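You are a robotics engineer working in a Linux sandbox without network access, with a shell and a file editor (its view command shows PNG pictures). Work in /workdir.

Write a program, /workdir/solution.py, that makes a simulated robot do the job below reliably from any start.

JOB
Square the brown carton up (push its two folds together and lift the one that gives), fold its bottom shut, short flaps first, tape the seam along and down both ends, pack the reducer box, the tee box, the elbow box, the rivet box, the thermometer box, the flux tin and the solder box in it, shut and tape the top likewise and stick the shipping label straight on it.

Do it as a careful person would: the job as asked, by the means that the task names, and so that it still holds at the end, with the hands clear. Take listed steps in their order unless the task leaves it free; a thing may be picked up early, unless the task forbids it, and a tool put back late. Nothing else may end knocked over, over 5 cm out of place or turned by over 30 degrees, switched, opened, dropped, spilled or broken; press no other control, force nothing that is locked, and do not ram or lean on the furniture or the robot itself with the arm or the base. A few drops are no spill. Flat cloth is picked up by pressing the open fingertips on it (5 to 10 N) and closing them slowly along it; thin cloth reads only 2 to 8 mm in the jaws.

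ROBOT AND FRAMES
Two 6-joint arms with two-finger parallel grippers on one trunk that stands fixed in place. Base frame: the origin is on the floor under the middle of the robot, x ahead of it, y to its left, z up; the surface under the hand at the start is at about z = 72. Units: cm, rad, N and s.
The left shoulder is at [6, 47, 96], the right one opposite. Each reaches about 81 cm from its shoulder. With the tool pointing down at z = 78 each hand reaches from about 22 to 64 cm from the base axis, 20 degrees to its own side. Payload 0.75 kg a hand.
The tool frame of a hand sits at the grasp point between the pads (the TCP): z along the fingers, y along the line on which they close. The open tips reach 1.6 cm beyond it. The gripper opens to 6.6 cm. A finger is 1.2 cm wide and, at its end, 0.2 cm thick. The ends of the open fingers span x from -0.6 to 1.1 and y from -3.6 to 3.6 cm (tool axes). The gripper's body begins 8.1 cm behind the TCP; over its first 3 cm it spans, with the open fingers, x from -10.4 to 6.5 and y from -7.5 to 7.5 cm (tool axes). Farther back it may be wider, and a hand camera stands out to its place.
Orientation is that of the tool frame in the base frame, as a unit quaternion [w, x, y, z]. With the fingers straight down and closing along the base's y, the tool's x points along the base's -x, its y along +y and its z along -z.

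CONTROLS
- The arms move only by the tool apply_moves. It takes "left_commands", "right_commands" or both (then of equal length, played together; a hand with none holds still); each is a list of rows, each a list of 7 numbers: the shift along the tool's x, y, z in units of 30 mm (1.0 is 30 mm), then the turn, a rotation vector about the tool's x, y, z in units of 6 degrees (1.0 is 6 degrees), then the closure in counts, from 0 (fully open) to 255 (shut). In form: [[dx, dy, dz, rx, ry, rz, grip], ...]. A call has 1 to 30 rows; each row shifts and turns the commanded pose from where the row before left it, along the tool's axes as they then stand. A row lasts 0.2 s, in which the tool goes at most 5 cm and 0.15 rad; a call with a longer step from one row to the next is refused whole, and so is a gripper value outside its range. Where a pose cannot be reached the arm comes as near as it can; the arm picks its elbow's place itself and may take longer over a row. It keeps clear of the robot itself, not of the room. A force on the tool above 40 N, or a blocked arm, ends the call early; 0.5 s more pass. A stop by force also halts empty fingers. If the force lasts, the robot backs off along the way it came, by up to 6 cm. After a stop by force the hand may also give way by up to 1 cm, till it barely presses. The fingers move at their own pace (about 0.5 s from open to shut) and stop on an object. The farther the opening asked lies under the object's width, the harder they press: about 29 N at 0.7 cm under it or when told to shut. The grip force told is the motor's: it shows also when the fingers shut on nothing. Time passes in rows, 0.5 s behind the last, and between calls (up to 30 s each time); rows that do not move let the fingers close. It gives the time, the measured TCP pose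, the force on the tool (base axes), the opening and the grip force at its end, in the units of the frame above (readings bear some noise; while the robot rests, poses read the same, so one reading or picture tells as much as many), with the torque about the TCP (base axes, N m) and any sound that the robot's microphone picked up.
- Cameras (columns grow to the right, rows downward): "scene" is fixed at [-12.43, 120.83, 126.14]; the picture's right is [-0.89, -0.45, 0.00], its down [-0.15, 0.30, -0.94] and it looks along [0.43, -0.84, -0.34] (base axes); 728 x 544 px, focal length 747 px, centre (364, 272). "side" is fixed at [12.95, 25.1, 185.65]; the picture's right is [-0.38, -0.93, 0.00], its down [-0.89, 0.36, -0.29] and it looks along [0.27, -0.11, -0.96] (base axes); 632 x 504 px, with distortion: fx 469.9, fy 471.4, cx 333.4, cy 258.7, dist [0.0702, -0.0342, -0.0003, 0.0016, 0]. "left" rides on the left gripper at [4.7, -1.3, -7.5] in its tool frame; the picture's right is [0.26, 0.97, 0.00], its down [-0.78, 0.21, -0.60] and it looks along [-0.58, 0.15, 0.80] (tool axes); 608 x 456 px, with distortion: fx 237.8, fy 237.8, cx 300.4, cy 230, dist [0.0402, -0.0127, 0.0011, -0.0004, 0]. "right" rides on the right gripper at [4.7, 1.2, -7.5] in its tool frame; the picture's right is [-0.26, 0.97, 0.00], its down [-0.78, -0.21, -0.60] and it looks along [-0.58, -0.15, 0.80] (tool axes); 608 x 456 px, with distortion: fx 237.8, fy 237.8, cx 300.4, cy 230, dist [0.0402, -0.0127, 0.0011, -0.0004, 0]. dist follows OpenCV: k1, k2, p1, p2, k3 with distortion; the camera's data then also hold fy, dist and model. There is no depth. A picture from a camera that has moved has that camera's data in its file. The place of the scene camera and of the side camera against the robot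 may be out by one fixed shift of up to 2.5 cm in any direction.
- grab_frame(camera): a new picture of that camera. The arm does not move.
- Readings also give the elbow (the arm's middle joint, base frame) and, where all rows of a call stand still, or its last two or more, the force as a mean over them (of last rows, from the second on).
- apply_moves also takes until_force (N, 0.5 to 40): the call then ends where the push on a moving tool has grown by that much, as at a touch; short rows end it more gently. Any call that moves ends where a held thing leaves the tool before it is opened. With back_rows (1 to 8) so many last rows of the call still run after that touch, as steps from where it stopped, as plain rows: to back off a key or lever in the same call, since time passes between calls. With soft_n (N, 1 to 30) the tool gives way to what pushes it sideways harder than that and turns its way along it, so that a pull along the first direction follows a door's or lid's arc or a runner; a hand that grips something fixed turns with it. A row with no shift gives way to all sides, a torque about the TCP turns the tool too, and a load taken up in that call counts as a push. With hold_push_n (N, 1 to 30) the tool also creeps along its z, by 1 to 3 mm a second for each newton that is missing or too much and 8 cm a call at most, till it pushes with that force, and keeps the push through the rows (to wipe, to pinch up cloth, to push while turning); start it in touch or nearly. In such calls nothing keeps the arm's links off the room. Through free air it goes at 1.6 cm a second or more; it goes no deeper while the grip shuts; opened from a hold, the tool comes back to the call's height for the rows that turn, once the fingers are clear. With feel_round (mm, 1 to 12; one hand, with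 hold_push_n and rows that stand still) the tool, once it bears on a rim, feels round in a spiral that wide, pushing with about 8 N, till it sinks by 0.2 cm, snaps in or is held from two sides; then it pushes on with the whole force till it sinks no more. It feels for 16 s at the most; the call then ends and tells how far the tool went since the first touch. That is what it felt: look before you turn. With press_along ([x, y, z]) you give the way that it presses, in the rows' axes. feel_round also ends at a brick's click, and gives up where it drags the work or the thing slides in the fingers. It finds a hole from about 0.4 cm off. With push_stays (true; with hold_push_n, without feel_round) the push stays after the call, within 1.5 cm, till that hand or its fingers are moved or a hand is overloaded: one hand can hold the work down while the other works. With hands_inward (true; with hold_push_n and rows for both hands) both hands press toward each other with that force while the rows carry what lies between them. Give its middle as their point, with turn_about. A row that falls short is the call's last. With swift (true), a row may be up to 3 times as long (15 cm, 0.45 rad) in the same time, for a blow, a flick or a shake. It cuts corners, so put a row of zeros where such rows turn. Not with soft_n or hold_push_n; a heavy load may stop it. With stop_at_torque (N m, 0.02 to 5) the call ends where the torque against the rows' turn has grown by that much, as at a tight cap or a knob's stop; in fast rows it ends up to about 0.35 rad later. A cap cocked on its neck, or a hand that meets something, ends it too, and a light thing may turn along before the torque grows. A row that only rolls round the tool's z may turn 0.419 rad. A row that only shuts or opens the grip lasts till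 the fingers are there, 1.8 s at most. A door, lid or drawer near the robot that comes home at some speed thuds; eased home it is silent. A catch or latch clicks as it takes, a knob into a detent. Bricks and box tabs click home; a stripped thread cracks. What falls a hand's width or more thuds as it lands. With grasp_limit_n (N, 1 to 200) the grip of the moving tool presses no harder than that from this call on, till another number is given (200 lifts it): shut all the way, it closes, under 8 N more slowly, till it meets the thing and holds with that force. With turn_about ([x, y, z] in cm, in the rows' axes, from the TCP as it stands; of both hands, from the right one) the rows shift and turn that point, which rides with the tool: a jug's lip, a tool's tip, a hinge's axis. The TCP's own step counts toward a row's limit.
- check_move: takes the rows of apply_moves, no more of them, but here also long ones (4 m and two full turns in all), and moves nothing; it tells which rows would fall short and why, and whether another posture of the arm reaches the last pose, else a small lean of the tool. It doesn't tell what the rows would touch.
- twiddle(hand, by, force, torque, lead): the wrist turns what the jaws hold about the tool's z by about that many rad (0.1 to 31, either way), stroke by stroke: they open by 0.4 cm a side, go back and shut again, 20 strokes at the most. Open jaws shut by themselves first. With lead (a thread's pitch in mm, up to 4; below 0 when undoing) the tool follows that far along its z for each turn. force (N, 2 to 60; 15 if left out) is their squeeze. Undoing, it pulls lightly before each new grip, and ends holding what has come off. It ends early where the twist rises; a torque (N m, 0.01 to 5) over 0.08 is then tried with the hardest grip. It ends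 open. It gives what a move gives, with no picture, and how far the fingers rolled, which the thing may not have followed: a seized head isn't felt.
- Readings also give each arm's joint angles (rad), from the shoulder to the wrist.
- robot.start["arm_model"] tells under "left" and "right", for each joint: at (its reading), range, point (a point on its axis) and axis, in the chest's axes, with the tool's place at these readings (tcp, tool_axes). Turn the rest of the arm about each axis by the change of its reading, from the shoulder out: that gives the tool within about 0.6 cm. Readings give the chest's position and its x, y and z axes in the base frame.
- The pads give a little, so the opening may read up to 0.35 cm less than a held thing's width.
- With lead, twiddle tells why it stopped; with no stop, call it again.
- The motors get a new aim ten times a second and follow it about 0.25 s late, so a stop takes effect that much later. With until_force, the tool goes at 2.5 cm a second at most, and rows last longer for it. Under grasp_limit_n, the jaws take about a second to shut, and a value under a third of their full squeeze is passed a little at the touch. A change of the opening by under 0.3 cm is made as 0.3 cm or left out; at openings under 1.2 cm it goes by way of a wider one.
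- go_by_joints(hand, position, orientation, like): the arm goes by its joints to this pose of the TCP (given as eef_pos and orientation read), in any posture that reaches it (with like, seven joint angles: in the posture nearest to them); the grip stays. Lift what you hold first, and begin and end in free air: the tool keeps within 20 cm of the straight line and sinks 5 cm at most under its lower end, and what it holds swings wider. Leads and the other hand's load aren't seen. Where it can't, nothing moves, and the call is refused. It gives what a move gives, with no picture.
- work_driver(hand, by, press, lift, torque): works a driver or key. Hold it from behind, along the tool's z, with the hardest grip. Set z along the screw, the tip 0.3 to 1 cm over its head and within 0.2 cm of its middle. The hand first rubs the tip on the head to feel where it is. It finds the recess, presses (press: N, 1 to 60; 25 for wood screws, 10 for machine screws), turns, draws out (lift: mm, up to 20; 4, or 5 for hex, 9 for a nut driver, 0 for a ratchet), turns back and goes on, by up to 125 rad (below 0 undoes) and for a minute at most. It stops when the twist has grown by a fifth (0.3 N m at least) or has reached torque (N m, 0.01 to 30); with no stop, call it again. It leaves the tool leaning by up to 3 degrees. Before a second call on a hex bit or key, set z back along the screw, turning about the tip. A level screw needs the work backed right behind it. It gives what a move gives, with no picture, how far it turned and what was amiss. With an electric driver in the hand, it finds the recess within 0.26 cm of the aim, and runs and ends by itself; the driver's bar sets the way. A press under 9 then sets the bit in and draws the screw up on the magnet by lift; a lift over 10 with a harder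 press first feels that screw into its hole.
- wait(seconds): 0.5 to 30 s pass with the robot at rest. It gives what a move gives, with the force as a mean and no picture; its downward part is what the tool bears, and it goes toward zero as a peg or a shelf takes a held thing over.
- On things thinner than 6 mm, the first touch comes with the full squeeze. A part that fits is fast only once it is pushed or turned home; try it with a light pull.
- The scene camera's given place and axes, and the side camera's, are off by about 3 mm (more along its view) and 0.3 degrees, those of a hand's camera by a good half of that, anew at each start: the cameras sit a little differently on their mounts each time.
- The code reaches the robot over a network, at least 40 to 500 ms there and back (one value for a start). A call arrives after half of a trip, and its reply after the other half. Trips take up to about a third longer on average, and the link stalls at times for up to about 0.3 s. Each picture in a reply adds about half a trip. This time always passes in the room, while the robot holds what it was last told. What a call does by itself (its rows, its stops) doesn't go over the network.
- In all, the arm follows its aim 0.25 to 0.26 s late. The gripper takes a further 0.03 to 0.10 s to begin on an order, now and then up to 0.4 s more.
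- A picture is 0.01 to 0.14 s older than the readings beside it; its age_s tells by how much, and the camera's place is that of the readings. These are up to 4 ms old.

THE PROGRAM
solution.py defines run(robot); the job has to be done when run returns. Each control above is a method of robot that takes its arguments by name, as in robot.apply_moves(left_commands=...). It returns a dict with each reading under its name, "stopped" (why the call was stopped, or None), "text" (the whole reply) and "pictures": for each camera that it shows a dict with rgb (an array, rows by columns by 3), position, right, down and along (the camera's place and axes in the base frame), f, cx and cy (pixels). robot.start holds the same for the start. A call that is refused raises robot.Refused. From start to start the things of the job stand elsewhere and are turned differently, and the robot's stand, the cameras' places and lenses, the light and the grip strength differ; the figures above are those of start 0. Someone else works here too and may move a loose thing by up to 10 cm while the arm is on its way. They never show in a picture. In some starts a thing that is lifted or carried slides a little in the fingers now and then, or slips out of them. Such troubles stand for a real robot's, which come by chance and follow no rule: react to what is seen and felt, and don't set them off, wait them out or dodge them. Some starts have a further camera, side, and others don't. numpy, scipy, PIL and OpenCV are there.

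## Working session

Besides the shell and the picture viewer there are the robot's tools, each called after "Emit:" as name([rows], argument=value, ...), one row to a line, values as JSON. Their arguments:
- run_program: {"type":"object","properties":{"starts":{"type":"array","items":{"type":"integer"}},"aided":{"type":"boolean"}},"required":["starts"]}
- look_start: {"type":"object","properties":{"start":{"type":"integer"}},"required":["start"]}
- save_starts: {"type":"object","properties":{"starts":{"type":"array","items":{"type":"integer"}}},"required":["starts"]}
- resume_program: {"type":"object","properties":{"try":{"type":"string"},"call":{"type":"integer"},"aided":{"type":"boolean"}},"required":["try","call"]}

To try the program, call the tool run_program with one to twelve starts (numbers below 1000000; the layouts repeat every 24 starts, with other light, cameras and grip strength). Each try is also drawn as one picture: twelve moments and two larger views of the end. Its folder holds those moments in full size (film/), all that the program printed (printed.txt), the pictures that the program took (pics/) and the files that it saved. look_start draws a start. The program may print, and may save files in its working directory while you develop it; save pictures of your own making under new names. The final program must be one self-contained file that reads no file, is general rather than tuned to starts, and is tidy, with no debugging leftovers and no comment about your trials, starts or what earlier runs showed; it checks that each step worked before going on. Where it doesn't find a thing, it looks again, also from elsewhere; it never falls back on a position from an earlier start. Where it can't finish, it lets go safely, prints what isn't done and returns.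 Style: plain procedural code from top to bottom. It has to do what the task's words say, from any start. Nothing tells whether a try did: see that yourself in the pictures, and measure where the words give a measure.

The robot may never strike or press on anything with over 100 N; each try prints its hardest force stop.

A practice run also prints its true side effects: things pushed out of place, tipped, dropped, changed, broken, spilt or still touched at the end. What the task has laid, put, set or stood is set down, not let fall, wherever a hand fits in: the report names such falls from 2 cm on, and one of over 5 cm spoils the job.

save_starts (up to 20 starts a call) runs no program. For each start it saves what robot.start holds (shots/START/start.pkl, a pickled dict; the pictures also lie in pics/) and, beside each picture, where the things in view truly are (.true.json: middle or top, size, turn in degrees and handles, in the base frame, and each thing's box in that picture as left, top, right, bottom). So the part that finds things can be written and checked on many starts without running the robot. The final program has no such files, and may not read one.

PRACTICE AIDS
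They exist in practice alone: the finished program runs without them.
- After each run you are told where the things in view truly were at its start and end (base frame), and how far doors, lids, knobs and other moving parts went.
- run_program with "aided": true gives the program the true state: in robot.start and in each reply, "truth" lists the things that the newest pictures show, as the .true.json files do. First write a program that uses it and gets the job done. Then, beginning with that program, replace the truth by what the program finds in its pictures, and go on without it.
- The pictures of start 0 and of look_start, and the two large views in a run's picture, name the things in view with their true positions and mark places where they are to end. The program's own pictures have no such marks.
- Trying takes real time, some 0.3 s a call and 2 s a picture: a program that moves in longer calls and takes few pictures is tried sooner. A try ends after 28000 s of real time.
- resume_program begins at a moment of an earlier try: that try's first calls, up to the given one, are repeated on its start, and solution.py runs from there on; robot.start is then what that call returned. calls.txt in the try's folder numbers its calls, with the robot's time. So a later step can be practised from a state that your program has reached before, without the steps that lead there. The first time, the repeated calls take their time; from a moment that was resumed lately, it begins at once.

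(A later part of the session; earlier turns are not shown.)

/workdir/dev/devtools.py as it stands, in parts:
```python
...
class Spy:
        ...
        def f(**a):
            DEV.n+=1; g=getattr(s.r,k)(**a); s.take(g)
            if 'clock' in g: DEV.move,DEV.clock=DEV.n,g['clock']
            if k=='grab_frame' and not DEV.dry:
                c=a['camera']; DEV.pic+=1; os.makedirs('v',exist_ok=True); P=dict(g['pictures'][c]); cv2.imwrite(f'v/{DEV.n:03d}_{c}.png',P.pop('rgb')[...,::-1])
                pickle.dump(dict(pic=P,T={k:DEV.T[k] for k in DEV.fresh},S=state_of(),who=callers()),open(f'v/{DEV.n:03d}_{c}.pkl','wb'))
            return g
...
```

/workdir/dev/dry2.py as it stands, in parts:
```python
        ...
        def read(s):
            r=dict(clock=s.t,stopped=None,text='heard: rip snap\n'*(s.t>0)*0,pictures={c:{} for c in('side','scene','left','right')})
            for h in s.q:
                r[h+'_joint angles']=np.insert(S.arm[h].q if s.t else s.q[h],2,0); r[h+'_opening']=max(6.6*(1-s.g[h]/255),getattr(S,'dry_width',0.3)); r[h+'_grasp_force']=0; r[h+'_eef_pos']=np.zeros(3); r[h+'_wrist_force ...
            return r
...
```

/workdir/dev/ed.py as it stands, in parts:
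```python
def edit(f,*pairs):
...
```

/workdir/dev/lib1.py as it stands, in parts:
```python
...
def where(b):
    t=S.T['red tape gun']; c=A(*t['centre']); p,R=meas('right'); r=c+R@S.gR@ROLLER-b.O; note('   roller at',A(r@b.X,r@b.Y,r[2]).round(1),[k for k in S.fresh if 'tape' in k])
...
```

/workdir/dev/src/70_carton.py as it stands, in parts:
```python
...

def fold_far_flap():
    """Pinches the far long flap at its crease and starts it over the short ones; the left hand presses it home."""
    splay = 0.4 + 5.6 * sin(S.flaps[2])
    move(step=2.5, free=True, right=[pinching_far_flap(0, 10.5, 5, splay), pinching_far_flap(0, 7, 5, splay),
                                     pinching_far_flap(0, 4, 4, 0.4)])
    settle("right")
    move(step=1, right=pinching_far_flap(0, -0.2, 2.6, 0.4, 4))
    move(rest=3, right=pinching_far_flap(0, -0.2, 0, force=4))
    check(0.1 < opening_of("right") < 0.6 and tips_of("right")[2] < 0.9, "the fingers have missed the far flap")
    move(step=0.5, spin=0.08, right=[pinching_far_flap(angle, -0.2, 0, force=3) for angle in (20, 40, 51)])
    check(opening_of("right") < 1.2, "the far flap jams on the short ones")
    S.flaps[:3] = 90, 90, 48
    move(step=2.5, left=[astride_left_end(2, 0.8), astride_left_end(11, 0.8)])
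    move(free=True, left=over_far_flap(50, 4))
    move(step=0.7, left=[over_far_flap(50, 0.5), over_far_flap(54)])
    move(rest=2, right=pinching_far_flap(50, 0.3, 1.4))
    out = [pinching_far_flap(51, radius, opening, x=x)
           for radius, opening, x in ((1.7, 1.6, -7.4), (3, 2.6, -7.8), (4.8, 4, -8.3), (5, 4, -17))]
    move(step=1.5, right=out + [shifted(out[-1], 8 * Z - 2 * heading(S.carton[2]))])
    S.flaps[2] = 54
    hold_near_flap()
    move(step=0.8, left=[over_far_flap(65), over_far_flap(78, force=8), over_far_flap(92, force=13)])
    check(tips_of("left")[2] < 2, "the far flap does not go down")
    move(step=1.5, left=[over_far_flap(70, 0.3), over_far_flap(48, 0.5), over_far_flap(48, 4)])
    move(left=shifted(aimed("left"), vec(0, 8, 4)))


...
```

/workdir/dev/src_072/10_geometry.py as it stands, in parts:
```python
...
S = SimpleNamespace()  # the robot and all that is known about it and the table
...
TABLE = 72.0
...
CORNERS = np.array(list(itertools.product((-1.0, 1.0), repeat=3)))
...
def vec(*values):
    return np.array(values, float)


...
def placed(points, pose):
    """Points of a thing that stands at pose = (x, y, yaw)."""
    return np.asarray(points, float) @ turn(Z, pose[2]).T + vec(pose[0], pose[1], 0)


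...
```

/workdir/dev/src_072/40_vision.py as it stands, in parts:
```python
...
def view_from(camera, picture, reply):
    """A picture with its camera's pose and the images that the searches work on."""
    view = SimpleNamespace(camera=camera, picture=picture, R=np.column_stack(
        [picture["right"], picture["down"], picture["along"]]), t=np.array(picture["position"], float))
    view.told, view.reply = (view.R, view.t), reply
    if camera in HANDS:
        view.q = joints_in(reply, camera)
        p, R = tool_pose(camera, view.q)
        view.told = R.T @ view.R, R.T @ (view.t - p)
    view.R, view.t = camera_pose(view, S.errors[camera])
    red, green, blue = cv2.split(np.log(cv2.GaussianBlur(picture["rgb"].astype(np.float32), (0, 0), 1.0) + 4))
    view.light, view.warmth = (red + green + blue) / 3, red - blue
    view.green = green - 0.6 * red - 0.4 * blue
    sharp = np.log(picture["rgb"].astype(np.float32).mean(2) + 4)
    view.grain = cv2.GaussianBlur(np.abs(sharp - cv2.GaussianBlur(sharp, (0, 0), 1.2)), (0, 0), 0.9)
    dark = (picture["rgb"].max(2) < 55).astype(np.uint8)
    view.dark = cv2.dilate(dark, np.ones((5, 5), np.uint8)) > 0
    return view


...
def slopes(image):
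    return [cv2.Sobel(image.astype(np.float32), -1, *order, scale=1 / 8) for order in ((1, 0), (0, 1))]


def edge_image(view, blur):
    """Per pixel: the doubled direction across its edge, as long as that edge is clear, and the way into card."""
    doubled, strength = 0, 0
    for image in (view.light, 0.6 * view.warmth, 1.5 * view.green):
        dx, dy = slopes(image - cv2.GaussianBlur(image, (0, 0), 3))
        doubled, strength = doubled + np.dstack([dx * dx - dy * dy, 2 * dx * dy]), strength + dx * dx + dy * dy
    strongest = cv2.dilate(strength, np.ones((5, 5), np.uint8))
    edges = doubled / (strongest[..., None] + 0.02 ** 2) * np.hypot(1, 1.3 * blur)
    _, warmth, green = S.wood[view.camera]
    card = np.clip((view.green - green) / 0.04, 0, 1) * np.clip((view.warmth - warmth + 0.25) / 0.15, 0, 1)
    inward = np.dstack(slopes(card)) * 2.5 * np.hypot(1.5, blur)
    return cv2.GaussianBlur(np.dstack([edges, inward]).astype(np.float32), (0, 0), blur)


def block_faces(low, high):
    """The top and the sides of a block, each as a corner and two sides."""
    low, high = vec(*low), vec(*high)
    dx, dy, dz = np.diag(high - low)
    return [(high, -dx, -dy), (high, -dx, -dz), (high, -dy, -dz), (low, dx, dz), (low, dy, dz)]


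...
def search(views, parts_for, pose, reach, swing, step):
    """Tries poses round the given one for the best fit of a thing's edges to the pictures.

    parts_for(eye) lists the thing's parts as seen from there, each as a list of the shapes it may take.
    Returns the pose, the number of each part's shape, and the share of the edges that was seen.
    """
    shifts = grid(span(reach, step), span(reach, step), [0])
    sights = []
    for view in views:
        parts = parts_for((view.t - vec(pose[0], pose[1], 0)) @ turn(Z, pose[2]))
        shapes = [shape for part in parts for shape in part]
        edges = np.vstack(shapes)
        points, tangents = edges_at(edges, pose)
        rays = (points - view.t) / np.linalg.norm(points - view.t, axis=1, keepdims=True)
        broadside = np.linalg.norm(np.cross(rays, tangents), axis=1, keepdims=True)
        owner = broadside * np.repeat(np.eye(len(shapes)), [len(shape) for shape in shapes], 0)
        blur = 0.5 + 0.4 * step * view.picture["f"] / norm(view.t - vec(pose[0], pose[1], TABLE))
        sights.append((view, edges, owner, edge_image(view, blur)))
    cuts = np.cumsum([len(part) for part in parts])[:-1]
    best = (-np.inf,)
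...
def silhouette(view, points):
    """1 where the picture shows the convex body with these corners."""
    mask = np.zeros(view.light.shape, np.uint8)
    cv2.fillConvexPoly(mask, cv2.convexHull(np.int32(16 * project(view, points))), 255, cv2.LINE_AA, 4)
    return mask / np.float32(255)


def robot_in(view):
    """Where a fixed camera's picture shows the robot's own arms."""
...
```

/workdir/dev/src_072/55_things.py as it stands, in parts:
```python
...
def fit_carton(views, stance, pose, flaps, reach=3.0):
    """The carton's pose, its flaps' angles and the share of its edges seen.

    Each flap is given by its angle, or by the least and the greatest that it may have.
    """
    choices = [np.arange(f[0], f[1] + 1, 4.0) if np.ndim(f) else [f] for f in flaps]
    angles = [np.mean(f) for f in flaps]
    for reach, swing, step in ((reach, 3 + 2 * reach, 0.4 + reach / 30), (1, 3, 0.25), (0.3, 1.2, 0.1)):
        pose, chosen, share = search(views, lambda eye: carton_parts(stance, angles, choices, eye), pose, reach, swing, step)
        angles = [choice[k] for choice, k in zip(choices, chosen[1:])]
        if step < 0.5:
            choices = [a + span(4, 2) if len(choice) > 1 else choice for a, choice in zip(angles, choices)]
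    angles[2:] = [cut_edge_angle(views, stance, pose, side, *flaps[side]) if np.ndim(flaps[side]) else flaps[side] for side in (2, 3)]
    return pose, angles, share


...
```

```bash
cd /workdir && cat dev/src/50_survey.py | sed -n 1,200p
```

```text
# ---------------------------------------------------------------- surveying the table

BOARD = TABLE + 1.2
FLAT_THINGS = {"carton": (41, 27.1), "order board": (21, 32), "tape board": (27, 34)}
CAMERA_ERROR = np.repeat([0.005, 1.2], 3)  # turn and shift of a camera on its mount
HAND_ERROR = np.r_[np.repeat([0.003, 0.15], 3), 0.0025, 0.0025, 0.0015, [0.04] * 3]  # ... and of the tool
MAP = grid(np.arange(5, 90, 0.5), np.arange(-75, 85, 0.5), [0]).reshape(170, 320, 3)


def from_above(views, image_of, height):
    """A map of the plane at this height, made from an image of each view; NaN where none sees it."""
    maps = np.array([sample(image_of(view), project(view, MAP + height * Z)) for view in views])
    seen = np.isfinite(maps).sum(0)
    return np.where(seen > 0, np.nansum(maps, 0) / np.maximum(seen, 1), np.nan).astype(np.float32)


def find_rectangle(likeness, size, yaws, allowed=True, rim=1.5):
    """Pose and score of the rectangle that is most alike within and least alike just outside."""
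    cells = span(np.hypot(*size) / 2 + rim, 0.5)
    offsets = grid(cells, cells, [0]).reshape(len(cells), len(cells), 3)
    best = (None, -np.inf)
    for yaw in yaws:
        gap = (np.abs(offsets @ turn(Z, yaw))[..., :2] - vec(*size) / 2).max(-1)
        inside, outside = (gap < 0) & (gap > -2 * rim), (gap >= 0) & (gap < rim)
        kernel = (inside / inside.sum() - outside / outside.sum()).astype(np.float32)
        score = np.where(allowed, cv2.filter2D(np.nan_to_num(likeness), -1, kernel), -np.inf)
        cell = np.unravel_index(score.argmax(), score.shape)
        if score[cell] > best[1]:
            best = (vec(*MAP[cell][:2], yaw), float(score[cell]))
    return best


def greenness(view):
    """An image in which card and boards stand out from the wooden table, whatever the light."""
    return np.where(view.dark, np.nan, view.green).astype(np.float32)


def find_flat_things(views):
    """Rough poses of the flat carton, of the board left of it and of the board right of it."""
    green = from_above(views, greenness, BOARD)
    warmth = from_above(views, lambda view: view.warmth, BOARD)
    middle = gap_to_block(MAP[..., :2], (30, -50), (70, 50)) < 0
    wood = np.nanpercentile(green[middle], 20)
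    warm = np.nanpercentile(warmth[middle], 75)
    card = np.clip((green - wood) / 0.06, 0, 1) * (warmth > 0.55 * warm)
    board = np.clip((green - wood) / 0.08, 0, 1) * (warmth < 0.4 * warm) + 0.5 * (warmth < 0.4 * warm)
    things = {}
    for name, likeness, yaws, left, right in (("carton", card, range(-150, -30, 3), 25, -25),
                                              ("order board", board / 1.5, range(0, 180, 3), 65, 20),
                                              ("tape board", board / 1.5, range(-130, -50, 3), -15, -60)):
        allowed = gap_to_block(MAP[..., :2], (25, right), (65, left)) < 0
        things[name], score = find_rectangle(likeness, FLAT_THINGS[name], yaws, allowed)
        note("   found", name, things[name], round(score, 2))  #D
        check(score > 0.2, f"the {name} is not to be seen")
    return things


def flat_outline(name, pose, eye):
    """Edges, running anticlockwise, at which a flat thing meets the table as seen from the eye."""
    long, wide = vec(*FLAT_THINGS[name]) / 2
    if name == "carton":
        sides = [((long, -4.5), (long, 4.5), [(0, 0.6), (0, 1.3)]), ((-long, 4.5), (-long, -4.5), [(0, 0), (0, 0.7)])]
        for a, b, rims in ((-19.5, -12, [(0, 0), (0, 0.35), (-0.35, 0.85)]), (-12, -4, [(0, 0), (0, 0.35), (-0.35, 1.15)]),
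                           (-3, 3, [(0, 0), (0, 1.35)]), (4, 19.5, [(-0.35, 0.3), (0, 1), (0, 1.35)])):
            sides += [((a, -wide), (b, -wide), rims), ((b, wide), (a, wide), rims)]
    else:
        corners = [(long, wide), (-long, wide), (-long, -wide), (long, -wide)]
        sides = [(a, b, [(0, 0), (0, BOARD - TABLE)]) for a, b in zip(corners, corners[1:] + corners[:1])]
    eye = (eye - vec(pose[0], pose[1], TABLE)) @ turn(Z, pose[2])
    edges = []
    for a, b, rims in sides:
        a, b = vec(*a, 0), vec(*b, 0)
        outward = unit(np.cross(b - a, Z))
        out, up = max(rims, key=lambda rim: (rim[0] - (eye - a) @ outward) / (eye[2] - rim[1]))
        shift = out * outward + (TABLE + up) * Z
        edges.append(line(a + shift, b + shift, 0.8))
    return np.vstack(edges)


def flat_edges(things, outlines):
    parts = [edges_at(outline, pose) for outline, pose in zip(outlines, things)]
    return np.vstack([part[0] for part in parts]), np.vstack([part[1] for part in parts])


def aim_view(view, things):
    """Turns a hand camera's pose till the outlines of the flat things fall on their images."""
    outlines = [flat_outline(name, pose, view.t) for name, pose in zip(FLAT_THINGS, things)]
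    points, tangents = flat_edges(things, outlines)
    near = (points - view.t) @ view.R[:, 2] > 0.5 * np.linalg.norm(points - view.t, axis=1)
    points, tangents = points[near][::2], tangents[near][::2]
    normals = across(view, points, tangents)[1]
    image = cv2.GaussianBlur(greenness(view), (7, 7), 1.7)
    turns = view.R @ rotation(np.radians(grid(span(9, 1), span(9, 1), span(9, 1.5))))
    pixels = project(view, points, (turns, view.t))
    steps = sample(image, pixels - 5 * normals) - sample(image, pixels + 5 * normals)
    view.R = turns[np.nansum(np.clip(steps, -0.05, 0.05), 1).argmax()]


def match_outlines(view, things, window):
    """Finds the flat things' edges within so many pixels; returns a function for the misfit of other poses."""
    outlines = [flat_outline(name, pose, view.t) for name, pose in zip(FLAT_THINGS, things)]
    pixels, normals = across(view, *flat_edges(things, outlines))
    offsets = span(window + 3, 0.5)
    profiles = sample(greenness(view), pixels[:, None] + offsets[:, None] * normals[:, None])
    steps = np.lib.stride_tricks.sliding_window_view(profiles, 13, 1) @ np.r_[[1] * 6, 0, [-1] * 6] / 6
    best = np.nan_to_num(steps).argmax(1)
    found = np.isfinite(steps).all(1) & (steps.max(1) > 0.025) & (best > 0) & (best < steps.shape[1] - 1)
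    peak = np.maximum(steps - 0.7 * steps.max(1, keepdims=True), 0) * (np.abs(np.arange(steps.shape[1]) - best[:, None]) < 5)
    targets = pixels[found] + (peak[found] @ offsets[6:-6] / peak[found].sum(1))[:, None] * normals[found]

    def misfit(pose, others):
        points = flat_edges(others, outlines)[0][found]
        return ((project(view, points, pose) - targets) * normals[found]).sum(1)
    return misfit


def fit_view(view, things):
    """Fits one camera's pose to the outlines; returns the misfit function of the edges it has found."""
    R, t = view.R, view.t
    x = np.zeros(6)
    for window in (10, 7, 5):
        misfit = match_outlines(view, things, window)
        x = least_squares(lambda x: misfit((R @ rotation(x[:3]), t + x[3:]), things),
                          x, 0, np.repeat([0.05, 1.5], 3), window / 4)
        view.R, view.t = R @ rotation(x[:3]), t + x[3:]
    return misfit


def fit_table(views, things, misfits, scales):
    """Fits the errors of cameras and joints, and the poses of the flat things, to all views at once.

    Each picture gets a little play in the joints, and each camera an allowance for the blur of its edges.
    """
    cameras = sorted({view.camera for view in views})
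    sigmas = [HAND_ERROR if camera in HANDS else CAMERA_ERROR for camera in cameras]
    sigmas += [np.tile([3, 3, 5], 3), np.full(len(cameras), 1.0), np.full(6 * len(views), 0.003)]
    cuts = np.cumsum([len(sigma) for sigma in sigmas])[:-1]
    middle = np.r_[np.zeros(cuts[-3]), things.ravel(), np.zeros(len(cameras) + 6 * len(views))]
    x = np.concatenate([S.errors[camera] for camera in cameras] + [middle[cuts[-3]:]])

    def unpack(x):
        *errors, others, blur, play = np.split(x, cuts)
        errors = dict(zip(cameras, errors))
        poses = [camera_pose(view, errors[view.camera], slack) for view, slack in zip(views, play.reshape(-1, 6))]
        return errors, others.reshape(3, 3), dict(zip(cameras, blur)), poses

    def residuals(x):
        _, others, blur, poses = unpack(x)
        return np.concatenate([misfit(pose, others) + blur[view.camera]
                               for view, misfit, pose in zip(views, misfits, poses)])

    for scale in scales:
        x = least_squares(residuals, x, middle, np.concatenate(sigmas), scale, 1)
    errors, things, _, poses = unpack(x)
    S.errors.update(errors)
    for view, pose in zip(views, poses):
        view.R, view.t = pose
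    return things, float(np.median(np.abs(residuals(x))))


def table_colours(views, things):
    """The colours in which these views show the bare table round the carton, and the rims of the boards."""
    gaps = [gap_to_block(((MAP - vec(x, y, 0)) @ turn(Z, yaw))[..., :2], -vec(*size) / 2, vec(*size) / 2)
            for (x, y, yaw), size in zip(things, FLAT_THINGS.values())]
    bare = MAP[(np.min(gaps, 0) > 2) & (gaps[0] < 8) & (MAP[..., 0] > 28)] + TABLE * Z
    boards = MAP[np.abs(np.min(gaps[1:], 0) + 1.2) < 0.5] + BOARD * Z
    medians = []
    for points in (bare, boards):
        colours = np.vstack([sample(np.dstack([view.light, view.warmth, greenness(view)]), project(view, points))
                             for view in views])
        medians.append(np.median(colours[np.isfinite(colours).all(1)], 0))
    return medians


def calibrate(overview, hand_views):
    """Finds the flat things, and from them how far the cameras and joints are off their readings."""
    things = np.array(list(find_flat_things(overview).values()))
    for window in (8, 5):
        things, _ = fit_table(overview, things, [match_outlines(view, things, window) for view in overview], (3, 1))
    for view in hand_views:
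        aim_view(view, things)
    views = overview + hand_views
    misfits = [match_outlines(view, things, 4) for view in overview] + [fit_view(view, things) for view in hand_views]
    things, misfit = fit_table(views, things, misfits, (30, 10, 4, 2))
    for window in (6, 4):
        things, misfit = fit_table(views, things, [match_outlines(view, things, window) for view in views], (1.5, 0.8))
    note("   calibrated", round(misfit, 2), things.ravel(), *[np.degrees(joint_offsets(h, S.errors[h])) for h in HANDS], S.errors[overview[0].camera][3:])  #D
    check(misfit < 1, "the pictures do not agree with each other")
    for camera in {view.camera for view in views}:
        S.wood[camera], S.board[camera] = table_colours([view for view in views if view.camera == camera], things)
    return dict(zip(FLAT_THINGS, things))
```

```bash
cd /workdir/dev && cp -r src src_078 && cat > /tmp/e.py <<'E'
exec(open('ed.py').read())
edit('40', ('def edge_image(view, blur):','def block_faces'), '''def fine_slopes(view):
    """The slopes of light, warmth and green, without those of soft shadows."""
    images = view.light, 0.6 * view.warmth, 1.5 * view.green
    return np.array([slopes(image - cv2.GaussianBlur(image, (0, 0), 3)) for image in images])


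def edge_image(view, blur):
    """Per pixel: the doubled direction across its edge, as long as that edge is clear, and the way into card.

    Edges that the view shares with its background don't count, and the robot's arms give NaN.
    """
    slope = fine_slopes(view)
    dx, dy = slope[:, 0], slope[:, 1]
    strength, change = (cv2.dilate((part ** 2).sum((0, 1)), np.ones((5, 5), np.uint8))
                        for part in (slope, slope - view.background))
    edges = np.dstack([(dx * dx - dy * dy).sum(0), 2 * (dx * dy).sum(0)]) / (strength[..., None] + 0.02 ** 2)
    _, warmth, green = S.wood[view.camera]
    card = np.clip((view.green - green) / 0.04, 0, 1) * np.clip((view.warmth - warmth + 0.25) / 0.15, 0, 1)
    image = np.dstack([edges * np.hypot(1, 1.3 * blur), np.dstack(slopes(card)) * 2.5 * np.hypot(1.5, blur)])
    image = cv2.GaussianBlur(np.float32(image * np.minimum(1, change / (strength + 1e-9))[..., None]), (0, 0), blur)
    return np.where(robot_in(view)[..., None], np.float32("nan"), image)


def block_faces''',
'''    view.told, view.reply = (view.R, view.t), reply
''','''    view.told, view.reply, view.background = (view.R, view.t), reply, 0
''')
edit('55','''    choices = [np.arange(f[0], f[1] + 1, 4.0) if np.ndim(f) else [f] for f in flaps]
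''','''    for view in views:
        view.background = S.background
    choices = [np.arange(f[0], f[1] + 1, 4.0) if np.ndim(f) else [f] for f in flaps]
''')
E
cat ed.py; python3 /tmp/e.py; grep -n "def block_faces" -B3 src/40_vision.py
cat >> env.py <<'E'
def background_of(B):
    v=B[-1]; return fine_slopes(v)*(1-silhouette(v,placed(CORNERS*vec(22,15,1)+(TABLE+1)*Z,S.things['carton'])))
E
```

```text
def edit(f,*pairs):
    f=f if '/' in f else '/workdir/dev/src/'+[n for n in __import__('os').listdir('/workdir/dev/src') if n.startswith(f)][0]
    s=open(f).read()
    for a,b in zip(pairs[::2],pairs[1::2]):
        if isinstance(a,tuple):
            i=s.index(a[0]); j=s.index(a[1],i+1) if a[1] else len(s); s=s[:i]+b+s[j:]
        else:
            assert s.count(a)==1,(s.count(a),a)
            s=s.replace(a,b,1)
    open(f,'w').write(s)
104-    return np.where(robot_in(view)[..., None], np.float32("nan"), image)
105-
106-
107:def block_facesdef block_faces(low, high):
```

```bash
cd /workdir/dev && sed -i 's/^def block_facesdef block_faces/def block_faces/' src/40_vision.py && (python3 fitbench.py new 0 > /tmp/n0.txt &  timeout 560 python3 fitbench.py new 1 > /tmp/n1.txt; wait); cat > /tmp/cmp.py <<'E'
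import re,numpy as np,sys
for k in sys.argv[1:]:
    L=[l for i in '01' for l in open(f'/tmp/{k}{i}.txt')]
    s=np.array([[float(x) for x in re.search(r'share (\S+) false (\S+)',l).groups()] for l in L]); e=np.array([np.array(re.search(r'err \[(.*?)\]',l)[1].split(),float) for l in L])
    ok=np.hypot(e[:,0],e[:,1])<1.5
    print(k,len(L),'bad',(~ok).sum(),'share pct',np.percentile(s[:,0],[0,10,50,90]),'false pct',np.percentile(s[:,1],[10,50,90,100]),'rms',np.sqrt((e[ok]**2).mean(0)).round(2))
    if k==sys.argv[-1]:
        for l,a,o in zip(L,s,ok):
            if a[0]-a[1]<0.12 or not o: print(l,end='')
E
python3 /tmp/cmp.py o n
```

```text
o 102 bad 4 share pct [0.28  0.421 0.64  0.819] false pct [0.32  0.41  0.519 0.62 ] rms [0.36 0.34 0.8 ]
n 102 bad 1 share pct [0.33  0.481 0.67  0.859] false pct [0.321 0.42  0.57  0.71 ] rms [0.36 0.37 0.92]
070_start15 327 run_tape err [-0.33  0.08  0.44] share 0.56 false 0.45 t 0.4 
070_start16 91 turn_for_taping err [ 0.03  0.03 -0.27] share 0.49 false 0.38 t 0.3 
078_start16 215 spread_long_flaps err [ 0.24 -0.22  0.6 ] share 0.38 false 0.32 t 0.3 
070_start15 231 pack err [-0.25  0.44 -0.09] share 0.51 false 0.41 t 0.4 
070_start15 300 turn_for_taping err [-0.53  0.84  0.58] share 0.55 false 0.45 t 0.4 
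070_start16 63 tip_over err [11.91 15.99 -4.01] share 0.33 false 0.22 t 0.3 BAD
078_start16 186 seam_is_taped err [-0.36 -0.16 -0.26] share 0.64 false 0.60 t 0.3 
078_start16 346 fold_short_flaps err [-0.09  0.11  0.17] share 0.40 false 0.31 t 0.3 
078_start20 75 fold_short_flaps err [ 0.07 -0.26 -1.12] share 0.58 false 0.47 t 0.4 
```

```bash
cd /workdir && for d in 077_start5 078_start11 078_start16 078_start20 078_start7; do echo == $d; grep -E "fold_far_flap:159[05-9]|SEEN hold_near|fold_far_flap:160|SEEN fold_first" runs/$d/log.txt | cut -c1-200 | head -22; done | sed 's/fold_far_flap/ff/'
```

```text
== 077_start5
== 078_start11
[83 170] ff:1590 r p[45.4 -7.5 91.6] d[-0.2 0.2 0.1] a0 F[0 -1 8] o0.32
[86 178] ff:1595 l p[41.4 8.2 96.6] d[0 0.1 -0.1] a0 F[0 0 9] o0.00
[87 179] ff:1596 r p[45 -7.7 91.9] d[-0.1 0 0 ] a0 F[3 2 -0] o1.31
[88 183] ff:1599 r p[41.7 -19.9 102.6] d[-0 -0.1 -0.2] a0 F[-1 -0 -3] o3.94
[90] SEEN hold_near_flap:1575 [37.6 -0.3 90.9] [90 90 54 0] 0.72 moved [-0.2 0.1 0 ] err [0.3 0.4 -0.1] z 85.7 back b=56 left b=86 left wall=88 right b=89
[93 191] ff:1602 l p[39.4 8 92.5] d[0.1 -0.2 0.4] a1 F[0 -1 17] o0.00
[94 194] ff:1604 l p[41.7 8.1 101 ] d[-0 -0.1 -0.4] a0 F[1 -2 -3] o0.00
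[95 195] ff:1605 l p[42 16.2 105.2] d[0.3 -0.1 -0.2] a0 F[5 -3 -1] o0.00
[96] SEEN fold_first_flaps:1615 [37.7 -0.3 90.9] [85 85 48 0] 0.77 moved [0.1 0 0 ] err [0.4 0.3 -0.1] z 85.6 back b=45 left b=85 left wall=88 right b=89
== 078_start16
[82 176] ff:1590 r p[45.9 -8 92.2] d[-0.3 0.5 0.6] a1 F[-1 -0 6] o0.32
[85 184] ff:1595 l p[41.9 7.2 96.7] d[-0 -0 -0] a0 F[1 -3 7] o0.00
[86 185] ff:1596 r p[45.8 -8.3 92.2] d[-0.1 0.3 0.3] a1 F[3 5 0] o1.31
[87 189] ff:1599 r p[42.5 -20.7 102.8] d[0.1 0 -0.1] a1 F[1 0 -4] o4.02
[89] SEEN hold_near_flap:1575 [38.1 -1.4 91.3] [90 90 54 0] 0.49 moved [-0.4 -0.1 0 ] err [-0.2 -0.1 -0.7] z 85.6 back b=54 left b=86 left wall=88 right b=89
[92 198] ff:1602 l p[39.9 7.1 92.3] d[0.1 0 0.2] a1 F[2 -1 14] o0.00
[93 200] ff:1604 l p[42.2 7.1 101.3] d[-0 -0.1 -0.1] a0 F[-0 -0 -4] o0.00
[94 202] ff:1605 l p[42.2 15.2 105.2] d[-0 0 -0.2] a0 F[5 -4 -0] o0.00
[95] SEEN fold_first_flaps:1615 [38.1 -1.6 90.7] [85 85 46 0] 0.60 moved [-0 -0.1 -0.6] err [0 -0.2 -1.3] z 85.6 back b=44 front t=2 left b=85 right b=89
[327 673] ff:1590 r p[43.9 -2 83.7] d[-0.4 0.2 0.2] a1 F[-1 3 9] o0.30
[330 680] ff:1595 l p[41.3 14 89.3] d[0.2 0.2 0.7] a1 F[-4 4 17] o0.00
[331 682] ff:1596 r p[44.1 -2.2 83.9] d[0.1 -0 0.2] a0 F[4 7 -2] o1.26
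[332 686] ff:1599 r p[39.3 -13.9 94.3] d[-0.5 0.2 -0.4] a1 F[-0 -1 -4] o3.98
[334] SEEN hold_near_flap:1575 [34.9 4.5 76.8] [90 90 54 -10] 0.41 moved [-2.1 -1 -11 ] err [-0.3 -0.4 -0.2] z 77.2 back t=-8 front t=55 left b=90 left t=89 left wall=88 right t=86
[343] SEEN fold_first_flaps:1611 [33.8 5.7 82.8] [82 76 30 -10] 0.46 moved [-1.1 1.2 6 ] err [-0 -0.3 -0.2] z 77.2 left t=88 left wall=88
[355] SEEN fold_first_flaps:1611 [27.4 6.2 89.9] [6 76 -6 -10] 0.43 moved [0 -0.2 0 ] err [-6.4 0.2 6.9] z 77.2 left t=88 left wall=88
[379] SEEN fold_first_flaps:1611 [28.8 5.2 86.9] [76 12 14 -10] 0.49 moved [1.4 -0.2 -3 ] err [-3.6 -0.1 0.9] z 77.2 left t=89 left wall=88
== 078_start20
[81 180] ff:1590 r p[46.6 -7.2 92.1] d[-0.4 0.4 0.5] a1 F[0 2 3] o0.34
[84 187] ff:1595 l p[42.2 8.1 96.6] d[-0 0.1 -0.1] a0 F[-1 -0 8] o0.00
[85 188] ff:1596 r p[46.4 -7.4 92.4] d[-0.2 0.2 0.5] a1 F[2 5 0] o1.32
[86 192] ff:1599 r p[43.4 -19.9 103.1] d[-0.2 -0.1 0.3] a0 F[-0 0 -4] o3.96
[88] SEEN hold_near_flap:1575 [38.8 -0.7 91.8] [90 90 54 0] 0.50 moved [-0.2 0 -1.4] err [-0.2 -0.4 -1.2] z 85.6 back b=54 left b=86 left wall=88 right b=92
[91 202] ff:1602 l p[40.5 8.1 92.3] d[0.1 0.2 0.2] a1 F[1 -0 15] o0.00
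[92 204] ff:1604 l p[42.7 8 100.9] d[-0 0.1 -0.5] a0 F[1 -1 -4] o0.00
[93 206] ff:1605 l p[42.8 16 105.1] d[0 0.1 -0.3] a0 F[6 -3 -1] o0.00
[94] SEEN fold_first_flaps:1615 [38.9 -0.7 92 ] [85 85 46 0] 0.55 moved [0.1 0 0.2] err [-0 -0.3 -2 ] z 85.6 back b=44 left b=85 right b=89
[329 678] ff:1590 r p[43.9 -2.1 83.6] d[-0.7 0.3 0.2] a2 F[-1 3 6] o0.32
[332 686] ff:1595 l p[40.8 13.4 89.3] d[0.4 0 0.7] a2 F[-3 5 17] o0.00
[333 687] ff:1596 r p[44.1 -2.4 84 ] d[-0.1 0.1 0.2] a0 F[5 6 -3] o1.32
[334 691] ff:1599 r p[40.5 -14.5 94.7] d[-0.3 -0 -0 ] a1 F[0 0 -3] o4.01
[336] SEEN hold_near_flap:1575 [35.6 4.3 82.8] [90 90 54 -10] 0.37 moved [-1.3 -0.6 -8.4] err [-0.1 -0.1 -0.2] z 77.2 back t=-8 front t=53 left b=90 left t=89 left wall=88 right t=86
[339 701] ff:1602 l p[38.4 12.5 83.8] d[-0 0.1 -0.1] a1 F[1 -1 14] o0.00
[340 704] ff:1604 l p[41 12.2 92.8] d[0.1 0 -0.4] a0 F[1 -1 -5] o0.00
[341 706] ff:1605 l p[40.9 20.2 96.9] d[0 0 -0.4] a0 F[5 -2 -2] o0.00
[342] SEEN fold_first_flaps:1615 [35.7 4.4 83 ] [85 85 44 -10] 0.50 moved [0.1 0.1 0.2] err [-0.1 -0.2 -0 ] z 77.25 front t=43 right b=90 right t=84
== 078_start7
[133 314] ff:1590 r p[46.3 -8.3 92 ] d[-0.3 0.5 0.5] a1 F[-0 3 11] o0.29
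[136 322] ff:1595 l p[43 7.3 96.4] d[0 0.1 -0.3] a1 F[1 1 8] o0.00
[137 324] ff:1596 r p[46 -8.4 92 ] d[-0.2 0.4 0.1] a1 F[2 3 -1] o1.33
[138 328] ff:1599 r p[42.5 -20.5 103 ] d[0.1 0.2 0.1] a0 F[1 0 -4] o3.96
[140] SEEN hold_near_flap:1575 [39 -1.2 89.4] [90 90 54 0] 0.60 moved [-0.1 0 0.4] err [0.5 -0.1 -0.6] z 85.6 back b=54 left b=86 left wall=88 right b=92
[143 337] ff:1602 l p[41.1 7.2 92.2] d[0.2 -0 0.1] a1 F[2 -1 18] o0.00
[144 340] ff:1604 l p[43.3 7.1 101 ] d[-0.1 -0.1 -0.4] a0 F[1 -1 -4] o0.00
[145 342] ff:1605 l p[43.5 15.2 104.9] d[0.1 0 -0.5] a0 F[5 -3 -1] o0.00
[146] SEEN fold_first_flaps:1615 [39.4 -1.2 89.8] [85 85 46 0] 0.72 moved [0.4 0 0.4] err [0.6 -0.1 -1.2] z 85.7 back b=45 left b=85 right b=89
```

```bash
cd /workdir && sed -n '/CHECKPOINT 6/,/CHECKPOINT 7/p' runs/078_start7/log.txt | cut -c1-250 | head -40; echo; sed -n '/CHECKPOINT 6/,$p' runs/078_start11/log.txt | cut -c1-330 | head -24; echo;  sed -n '/CHECKPOINT 6/,/CHECKPOINT 7/p' runs/078_start16/log.txt | cut -c1-250 | head -20
```

```text
CHECKPOINT 6 tip the carton onto its side call 238 cpu 48
slant left (50, 35) 0.26
[242 526] carry_round:1448 l p[22.2 5.9 98 ] d[0 -0 -0.1] a1 F[-0 4 1] o6.59
[243 527] carry_round:1448 l p[22.2 5.9 91.9] d[-0 -0 -0.1] a0 F[-1 -1 3] o3.78
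slant right (50, 55) 0.35
[244 532] carry_round:1448 r p[52.2 -11.5 97.1] d[-0.1 0.1 -0.8] a1 F[-3 -1 2] o6.59
[245 534] carry_round:1448 r p[52.2 -11.6 91.4] d[-0.2 0 -0.5] a1 F[2 0 2] o3.78
[246] SEEN carry_round:1449 [40.2 1.1 150 ] [90 90 90 90] 0.72 moved [0.5 -0.2 0 ] err [0.6 -0.2 0 ] z 85.6 left b=90 left wall=88 right b=90
CLEAR carry_round:1450 left fixed 0.0
[247 536] carry_round:1450 l p[23.9 4.8 85.1] d[-0.1 -0.1 0.1] a0 F[-1 6 4] o3.74 r p[51.3 -11.2 84.4] d[-0.3 -0.1 -0.5] a1 F[-2 -0 2] o3.78
CLEAR carry_round:1451 left fixed 0.0
[248 538] carry_round:1451 l p[25.8 3.7 85.1] d[0 -0.2 0 ] a1 F[-11 11 2] o3.82 r p[49.5 -9.7 84.3] d[-0.4 0.5 -0.5] a1 F[18 -3 -5] o3.78
[249 541] carry_round:1452 l p[30.4 9.5 86.2] d[-12 -6.5 -1.5] a94 F[-2 4 2] o3.78 r p[45.7 -13.5 86.1] d[3.4 -1.6 -1.7] a95 F[-6 -2 2] o3.78 STOP row 8 (right hand): the arm was blocked (hand on something outside); the commanded pose is now the
TROUBLE tip the carton onto its side stopped in row 8 (right hand): the arm was blocked (hand on something outside); the commanded pose is now the measured one clock: 540.7 left_eef_pos: [29.92, 8.64, 85.87] left_orientation: [0.471, 0.526, 0.708, 0.
[251] truth (array([42.1, 0.7, 85.6]), 124.0) left b=90 left wall=88 right b=90
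[252 543] stand_back:2202 l p[30.5 9.5 86.1] d[0.1 0 -0.1] a1 F[-0 0 -2] o3.78
[253 545] stand_back:2204 l p[25.7 12.8 92.8] d[0.3 0.1 -0.2] a1 F[1 -4 -3] o3.78
[254 548] park:1110 l p[29.8 41.9 102.2] d[-0.2 -0.1 -0.8] a2 F[0 -2 -3] o3.78
[255 550] park:1110 l p[29.7 42 102.4] d[-0.3 -0 -0.6] a1 F[2 -0 -2] o3.78
[256 551] stand_back:2202 r p[45.7 -13.5 86.1] d[0 0.1 -0 ] a0 F[-3 -0 -1] o3.78
[257 553] stand_back:2204 r p[45.2 -19.9 91.6] d[0.2 0.1 -0.2] a1 F[6 2 -3] o3.78
[258 557] park:1110 r p[29.9 -42 102.3] d[-0.1 0 -0.7] a1 F[2 0 -3] o3.78
[259 558] park:1110 r p[29.7 -42.1 102.5] d[-0.3 -0.1 -0.5] a1 F[4 2 1] o3.78
tipped? [0.77, 0.8]
[260] SEEN has_tipped:1465 [42.6 0.4 123.5] [90 90 90 90] 0.77 moved [0 0 0] err [0.4 -0.3 -0.5] z 85.6 left b=90 left wall=88
slant left (50, 35) 0.38
[261 562] carry_round:1448 l p[29.1 12 98.3] d[0.1 -0.2 0.3] a1 F[1 -0 2] o3.78
[262 564] carry_round:1448 l p[29 12.4 92 ] d[-0 0.2 -0 ] a0 F[1 -0 3] o3.78
slant right (54, 45) 0.45
[263 568] carry_round:1448 r p[48.2 -16.8 91.3] d[-0.1 0 -0.5] a1 F[-7 -1 1] o3.78
[264 569] carry_round:1448 r p[48 -16.9 91.4] d[-0.2 -0.1 -0.5] a1 F[0 -0 -1] o3.78
[265] SEEN carry_round:1449 [42.6 0.4 123.5] [90 90 90 90] 0.77 moved [0 0 0] err [0.5 -0.3 -0.5] z 85.6 left b=90 left wall=88 right b=90
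[266 571] carry_round:1450 l p[29.7 10.8 85 ] d[-0.1 -0.2 0 ] a0 F[-2 3 2] o3.78 r p[47.5 -15.6 84.9] d[0.1 0.1 -0 ] a0 F[1 0 3] o3.78
[267 573] carry_round:1451 l p[30.7 9.1 84.9] d[-0.2 -0.2 -0.1] a1 F[-9 16 5] o3.82 r p[46.2 -13.7 84.4] d[-0.2 0.2 -0.5] a1 F[11 -8 -3] o3.78
[268 580] carry_round:1452 l p[42.6 15.7 85.7] d[0.1 -0.2 0.1] a1 F[-6 14 3] o3.78 r p[42.9 -12 85.8] d[0.6 0 0.2] a2 F[-6 -16 3] o3.74
[269 581] carry_round:1454 l p[42.3 18.8 85 ] d[-0.2 0.3 -0.6] a1 F[7 -2 -4] o3.78 r p[42.5 -14.7 85.1] d[0.1 -0.2 -0.5] a1 F[8 3 -5] o3.78
[270 583] carry_round:1455 l p[42.5 21.3 94 ] d[0 0.4 -0.6] a1 F[-1 0 -2] o3.78 r p[42.4 -17 94.1] d[0.1 -0 -0.5] a1 F[1 1 -4] o3.78
tipped? [0.62, 1.03]
[271] SEEN has_tipped:1465 [43.3 2.2 91.4] [0 0 0 0] 1.03 moved [0 0 0] err [0.2 0 0.4] z 80.8 left b=90 left wall=88 right b=90
CHECKPOINT 7 stand it on its bottom call 270 cpu 51

CHECKPOINT 6 tip the carton onto its side call 186 cpu 30
slant left (50, 45) 0.19
[190 355] carry_round:1448 l p[21 4.1 97.9] d[0 0.1 -0.1] a0 F[1 6 1] o6.61
[191 356] carry_round:1448 l p[20.9 4 91.7] d[-0 -0 -0.2] a1 F[0 -1 1] o3.80
slant right (50, 55) 0.32
[192 359] carry_round:1448 r p[52.2 -12.2 91.6] d[0.3 -0.1 -0.3] a1 F[1 1 2] o3.78
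[193] SEEN carry_round:1449 [38.9 0.3 152.6] [90 90 90 90] 0.77 moved [0.1 0 0 ] err [0.4 0.3 0.6] z 85.6 left b=90 left wall=88 right b=90
CLEAR carry_round:1450 left fixed -1.0
[194 360] carry_round:1450 l p[22.4 3.5 85.6] d[0 0.2 0.6] a0 F[-1 5 1] o3.80 r p[50.5 -11.3 84.9] d[-0.2 0.1 0.1] a1 F[3 0 1] o3.78 SHORT left row 2 (row 2: the arm would meet the robot's body; short by 0.4 cm and 0.0 rad)
CLEAR carry_round:1451 left fixed -1.0
[195 362] carry_round:1451 l p[22.5 3.1 85.4] d[-1.7 0.7 0.5] a1 F[-0 5 2] o3.80 r p[50.2 -11.4 84.3] d[1.2 -0.9 -0.5] a0 F[12 4 -5] o3.78 SHORT left row 1 (row 1: the arm would meet the robot's body; short by 0.5 cm and 0.0 rad)
CLEAR carry_round:1452 left fixed -0.2
[196 368] carry_round:1452 l p[39.6 13.1 92.6] d[-1.2 -2.7 2 ] a5 F[-6 6 14] o3.58 r p[43.6 -13.2 91.6] d[2.9 -1.1 1 ] a4 F[-6 -2 0] o3.78
[197 370] carry_round:1452 l p[42.7 13.4 92.4] d[0.3 -2.6 6.7] a8 F[0 1 6] o3.62 r p[46.2 -12.9 90 ] d[3.9 -0.9 4.3] a8 F[1 -0 4] o3.85 STOP row 5 (left hand): the force on the tool passed its limit at 45 N (the readings are from after the
TROUBLE tip the carton onto its side stopped in row 5 (left hand): the force on the tool passed its limit at 45 N (the readings are from after the stop); the commanded pose is now the measured one clock: 369.9 left_eef_pos: [40.56, 13.38, 92.73] left_orientation: [0.061, 0.504, 0.648, -0.568] left_wrist_force: [0.1, 1.2, 6.5] le
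[199] truth (array([43.3, 0 , 85.6]), 102.0) back b=90 left b=90 left wall=88 right b=90
[200 372] stand_back:2202 l p[42.6 13.4 92.4] d[-0 0 0.1] a0 F[1 1 3] o3.65
[201 373] stand_back:2204 l p[45.8 19.3 97.5] d[0.1 0.1 -0.4] a0 F[1 -1 -4] o3.76
[202 378] park:1110 l p[30.1 42 102.6] d[0.1 0 -0.4] a1 F[5 -2 1] o3.76
[203 378] park:1110 l p[30 42.2 102.8] d[0 0.2 -0.2] a0 F[2 -1 -3] o3.76
[204 380] stand_back:2202 r p[46.2 -12.9 90.2] d[-0 -0.1 0.2] a0 F[4 1 1] o3.82
[205 381] stand_back:2204 r p[47.9 -18.7 96.2] d[-0.3 0.1 -0 ] a1 F[0 0 -4] o3.78
[206 386] park:1110 r p[30.2 -42.1 102.7] d[0.2 -0.1 -0.3] a1 F[4 1 2] o3.78
[207 386] park:1110 r p[30 -42.1 102.9] d[0 -0.1 -0.1] a0 F[1 -0 -1] o3.78

CHECKPOINT 6 tip the carton onto its side call 185 cpu 33
slant left (50, 35) 0.25
[189 369] carry_round:1448 l p[22.4 7 97.9] d[0.2 0.3 -0.1] a0 F[0 4 -0] o6.59
[190 371] carry_round:1448 l p[22.3 6.9 92.1] d[0.2 0.2 0.1] a1 F[1 0 3] o3.81
slant right (50, 55) 0.4
[191 375] carry_round:1448 r p[51.6 -11.9 97.5] d[-0 0.1 -0.4] a0 F[-4 -1 0] o6.59
[192 376] carry_round:1448 r p[51.7 -12.1 91.8] d[0.1 -0.1 -0.1] a0 F[1 0 3] o3.81
[193] SEEN carry_round:1449 [39.6 1.5 147.4] [90 90 90 90] 0.66 moved [0.1 0 -0.4] err [-0.4 -0.1 -0.6] z 85.6 left b=90 left wall=88 right b=90
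CLEAR carry_round:1450 left fixed 0.0
[194 378] carry_round:1450 l p[23.4 5.9 85.3] d[-0.2 -0.1 0.3] a0 F[-0 3 2] o3.81 r p[50.5 -11.4 84.8] d[0.1 -0.1 -0.1] a0 F[2 1 2] o3.81
CLEAR carry_round:1451 left fixed 0.0
[195 380] carry_round:1451 l p[25.4 4.8 85.1] d[0.1 -0.2 0.1] a1 F[-10 9 1] o3.82 r p[48.4 -9.8 84.4] d[-0.3 0.5 -0.5] a0 F[19 -2 -4] o3.81
[196 387] carry_round:1452 l p[42 15.6 87.9] d[-0.4 -0.3 0.2] a1 F[-7 14 2] o3.81 r p[41.9 -11.5 88.1] d[-0.4 0.5 0.3] a1 F[-7 -14 0] o3.81
[197 388] carry_round:1452 l p[42.2 15.5 85.9] d[-0.2 -0.4 0.3] a1 F[-8 15 4] o3.81 r p[42.1 -11.5 86.4] d[-0.2 0.4 0.7] a1 F[1 -13 2] o3.81
[198 390] carry_round:1454 l p[42.3 18.9 85.1] d[-0.1 0.5 -0.5] a1 F[7 -2 -4] o3.81 r p[42.2 -14.7 85.3] d[-0.1 -0.2 -0.4] a0 F[6 2 -5] o3.81
[199 391] carry_round:1455 l p[42.3 21.4 94.5] d[-0.2 0.4 -0.1] a1 F[1 -1 -3] o3.81 r p[42.3 -17.1 94.4] d[0 -0.1 -0.3] a1 F[0 1 -4] o3.81
tipped? [0.61, 0.87]
[200] SEEN has_tipped:1465 [41.9 2 90.4] [0 0 0 0] 0.87 moved [0 0 0] err [-0.3 0.2 0.4] z 80.8 left b=90 left wall=88 right b=90
CHECKPOINT 7 stand it on its bottom call 199 cpu 34
```

```bash
cd /workdir && sed -n '/CHECKPOINT 15/,$p' runs/078_start7/log.txt | cut -c1-200 | grep -vE "stand_back|park" | head -40; grep -h "found" runs/078_start{7,16,20}/log.txt runs/070_start15/log.txt | grep -E "box|tin" | awk '{print $2, $(NF-1), $NF}' | sort | awk '{a[$1]=a[$1]" "$2"/"$3} END{for(k in a) print k, a[k]}'
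```

```text
CHECKPOINT 15 pack the solder box call 362 cpu 59
[364] SEEN pack:2050 [37.5 5.2 88 ] [0 0 -10 -10] 0.42 moved [-0.1 -0.1 -0.4] err [0.5 -0.2 0 ] z 77.2 back t=-8 front t=-10 left wall=88
[365 795] look_for:2008 l p[41.5 37.9 101 ] d[-0 -0.1 -0 ] a0 F[6 -2 1] o6.59
found solder box (4.8, 4.4, 3.6) [55.4 25.8 19.6] 0.46 0.25
found solder box (4.8, 3.6, 4.4) [55.2 26.7 163.6] 0.44 0.26
found solder box (4.4, 3.6, 4.8) [56.3 26.4 158.4] 0.42 0.31
[367 800] look_for:2008 l p[37.5 5.2 100.9] d[0 0 -0.1] a0 F[-6 8 -4] o6.59
found solder box (4.8, 4.4, 3.6) [31.8 15 -0.8] 0.5 0.25
found solder box (4.8, 3.6, 4.4) [31.9 15.1 177.2] 0.61 0.26
found solder box (4.4, 3.6, 4.8) [31.8 14.9 180 ] 0.61 0.29
[369 804] look_for:2008 l p[29.8 21.7 101.2] d[0.3 0 0.2] a1 F[5 -4 2] o6.59
found solder box (4.8, 4.4, 3.6) [18.5 38.1 89.6] 0.61 0.36
found solder box (4.8, 3.6, 4.4) [19 34.9 91.6] 0.6 0.3
found solder box (4.4, 3.6, 4.8) [19 33.7 90.4] 0.59 0.3
item err solder box [-9.7 -1.3 -20.4]
plan solder box (-1, 1, 0) 0.44
[371 812] hover_over:2026 l p[18.8 38.1 84.2] d[0.2 0 0 ] a1 F[1 -1 2] o6.59
found solder box (4.8, 4.4, 3.6) [18.5 27.6 90.4] 0.31 0.21
TROUBLE pack the solder box the solder box is not where it was
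[374] truth (array([37.1, 5.4, 77.2]), 88.0) left b=90 left wall=88
[380] SEEN pack:2050 [37.6 5.3 88.4] [0 0 -10 -10] 0.70 moved [0.1 0.2 0.4] err [0.5 -0.1 0.4] z 77.2 left wall=88
[381 827] look_for:2008 l p[41.4 38.2 101.2] d[-0 0.1 0.2] a0 F[-4 2 -3] o6.59
found solder box (4.8, 4.4, 3.6) [55 25.8 264.8] 0.45 0.31
found solder box (4.8, 3.6, 4.4) [54.4 26.2 268.4] 0.44 0.29
found solder box (4.4, 3.6, 4.8) [54.3 26.4 268.8] 0.41 0.29
[383 832] look_for:2008 l p[37 5.1 100.7] d[-0.6 -0.2 -0.3] a1 F[-6 9 -4] o6.59
found solder box (4.8, 4.4, 3.6) [31.8 15 -1.6] 0.56 0.26
found solder box (4.8, 3.6, 4.4) [31.9 15.1 177.2] 0.61 0.26
found solder box (4.4, 3.6, 4.8) [31.8 14.9 180 ] 0.6 0.27
[385 836] look_for:2008 l p[29.8 21.5 101.1] d[0.2 -0.2 0.1] a0 F[3 -5 2] o6.59
found solder box (4.8, 4.4, 3.6) [18.5 37.9 89.6] 0.6 0.35
found solder box (4.8, 3.6, 4.4) [19 37.5 87.2] 0.59 0.25
found solder box (4.4, 3.6, 4.8) [19.1 33.7 89.2] 0.6 0.28
item err solder box [-9.7 -1.5 -20.4]
plan solder box (-1, 1, 0) 0.45
[387 844] hover_over:2026 l p[18.8 37.7 84.3] d[0.3 -0.2 0.1] a1 F[1 0 3] o6.59
found solder box (4.8, 4.4, 3.6) [18.5 26.5 90 ] 0.31 0.21
TROUBLE pack the solder box the solder box is not where it was
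[390] truth (array([37.1, 5.4, 77.2]), 88.0) left b=90 left wall=88
[396] SEEN pack:2050 [37.6 5.3 88.4] [0 0 -10 -10] 0.69 moved [0 0 0] err [0.5 -0.1 0.4] z 77.2 left wall=88
flux  0.15/0.62 0.15/0.86 0.16/0.68 0.26/0.29 0.36/0.34 0.36/0.34 0.5/0.91 0.52/0.41 0.52/0.41 0.54/0.38 0.54/0.38 0.55/0.88 0.56/0.93 0.57/0.88 0.58/0.78 0.61/0.95 0.62/0.77 0.7/0.92
tee  0.43/0.5 0.52/0.37 0.63/0.78 0.69/0.68 0.7/0.79 0.73/0.69 0.76/0.62 0.78/0.87
thermometer  0.75/0.71 0.76/0.75 0.79/0.78 0.82/0.56 0.83/0.6 0.85/0.6 0.87/0.57 0.9/0.75
solder  0.31/0.2 0.31/0.21 0.31/0.21 0.36/0.2 0.4/0.32 0.41/0.27 0.41/0.29 0.41/0.3 0.42/0.3 0.42/0.31 0.43/0.31 0.44/0.26 0.44/0.29 0.44/0.29 0.45/0.25 0.45/0.25 0.45/0.28 0.45/0.3 0.45/0.31 0.45/0.31 0.46/0.25 0.46/0.25 0.47/0.28 0.48/0.27 0.48/0.32 0.49/0.51 0.5/0.25 0.52/0.29 0.53/0.49 0.54/0.26 0.54/0.27 0.56/0.26 0.56/0.36 0.57/0.59 0.58/0.53 0.59/0.25 0.59/0.25 0.59/0.25 0.59/0.27 0.59/0.28 0.59/0.28 0.59/0.3 0.6/0.27 0.6/0.28 0.6/0.3 0.6/0.34 0.6/0.35 0.6/0.36 0.61/0.26 0.61/0.26 0.61/0.29 0.61/0.29 0.61/0.36
reducer  0.57/0.54 0.59/0.61 0.6/0.66 0.61/0.78 0.64/0.82 0.65/0.63 0.68/0.52 0.69/0.73
elbow  0.57/0.56 0.75/0.78 0.82/0.83 0.83/0.64 0.83/0.68 0.85/0.66 0.88/0.69 0.88/0.72
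rivet  0.66/0.54 0.69/0.79 0.7/0.84 0.71/0.93 0.74/0.82 0.75/0.71 0.76/0.67 0.77/0.42
```

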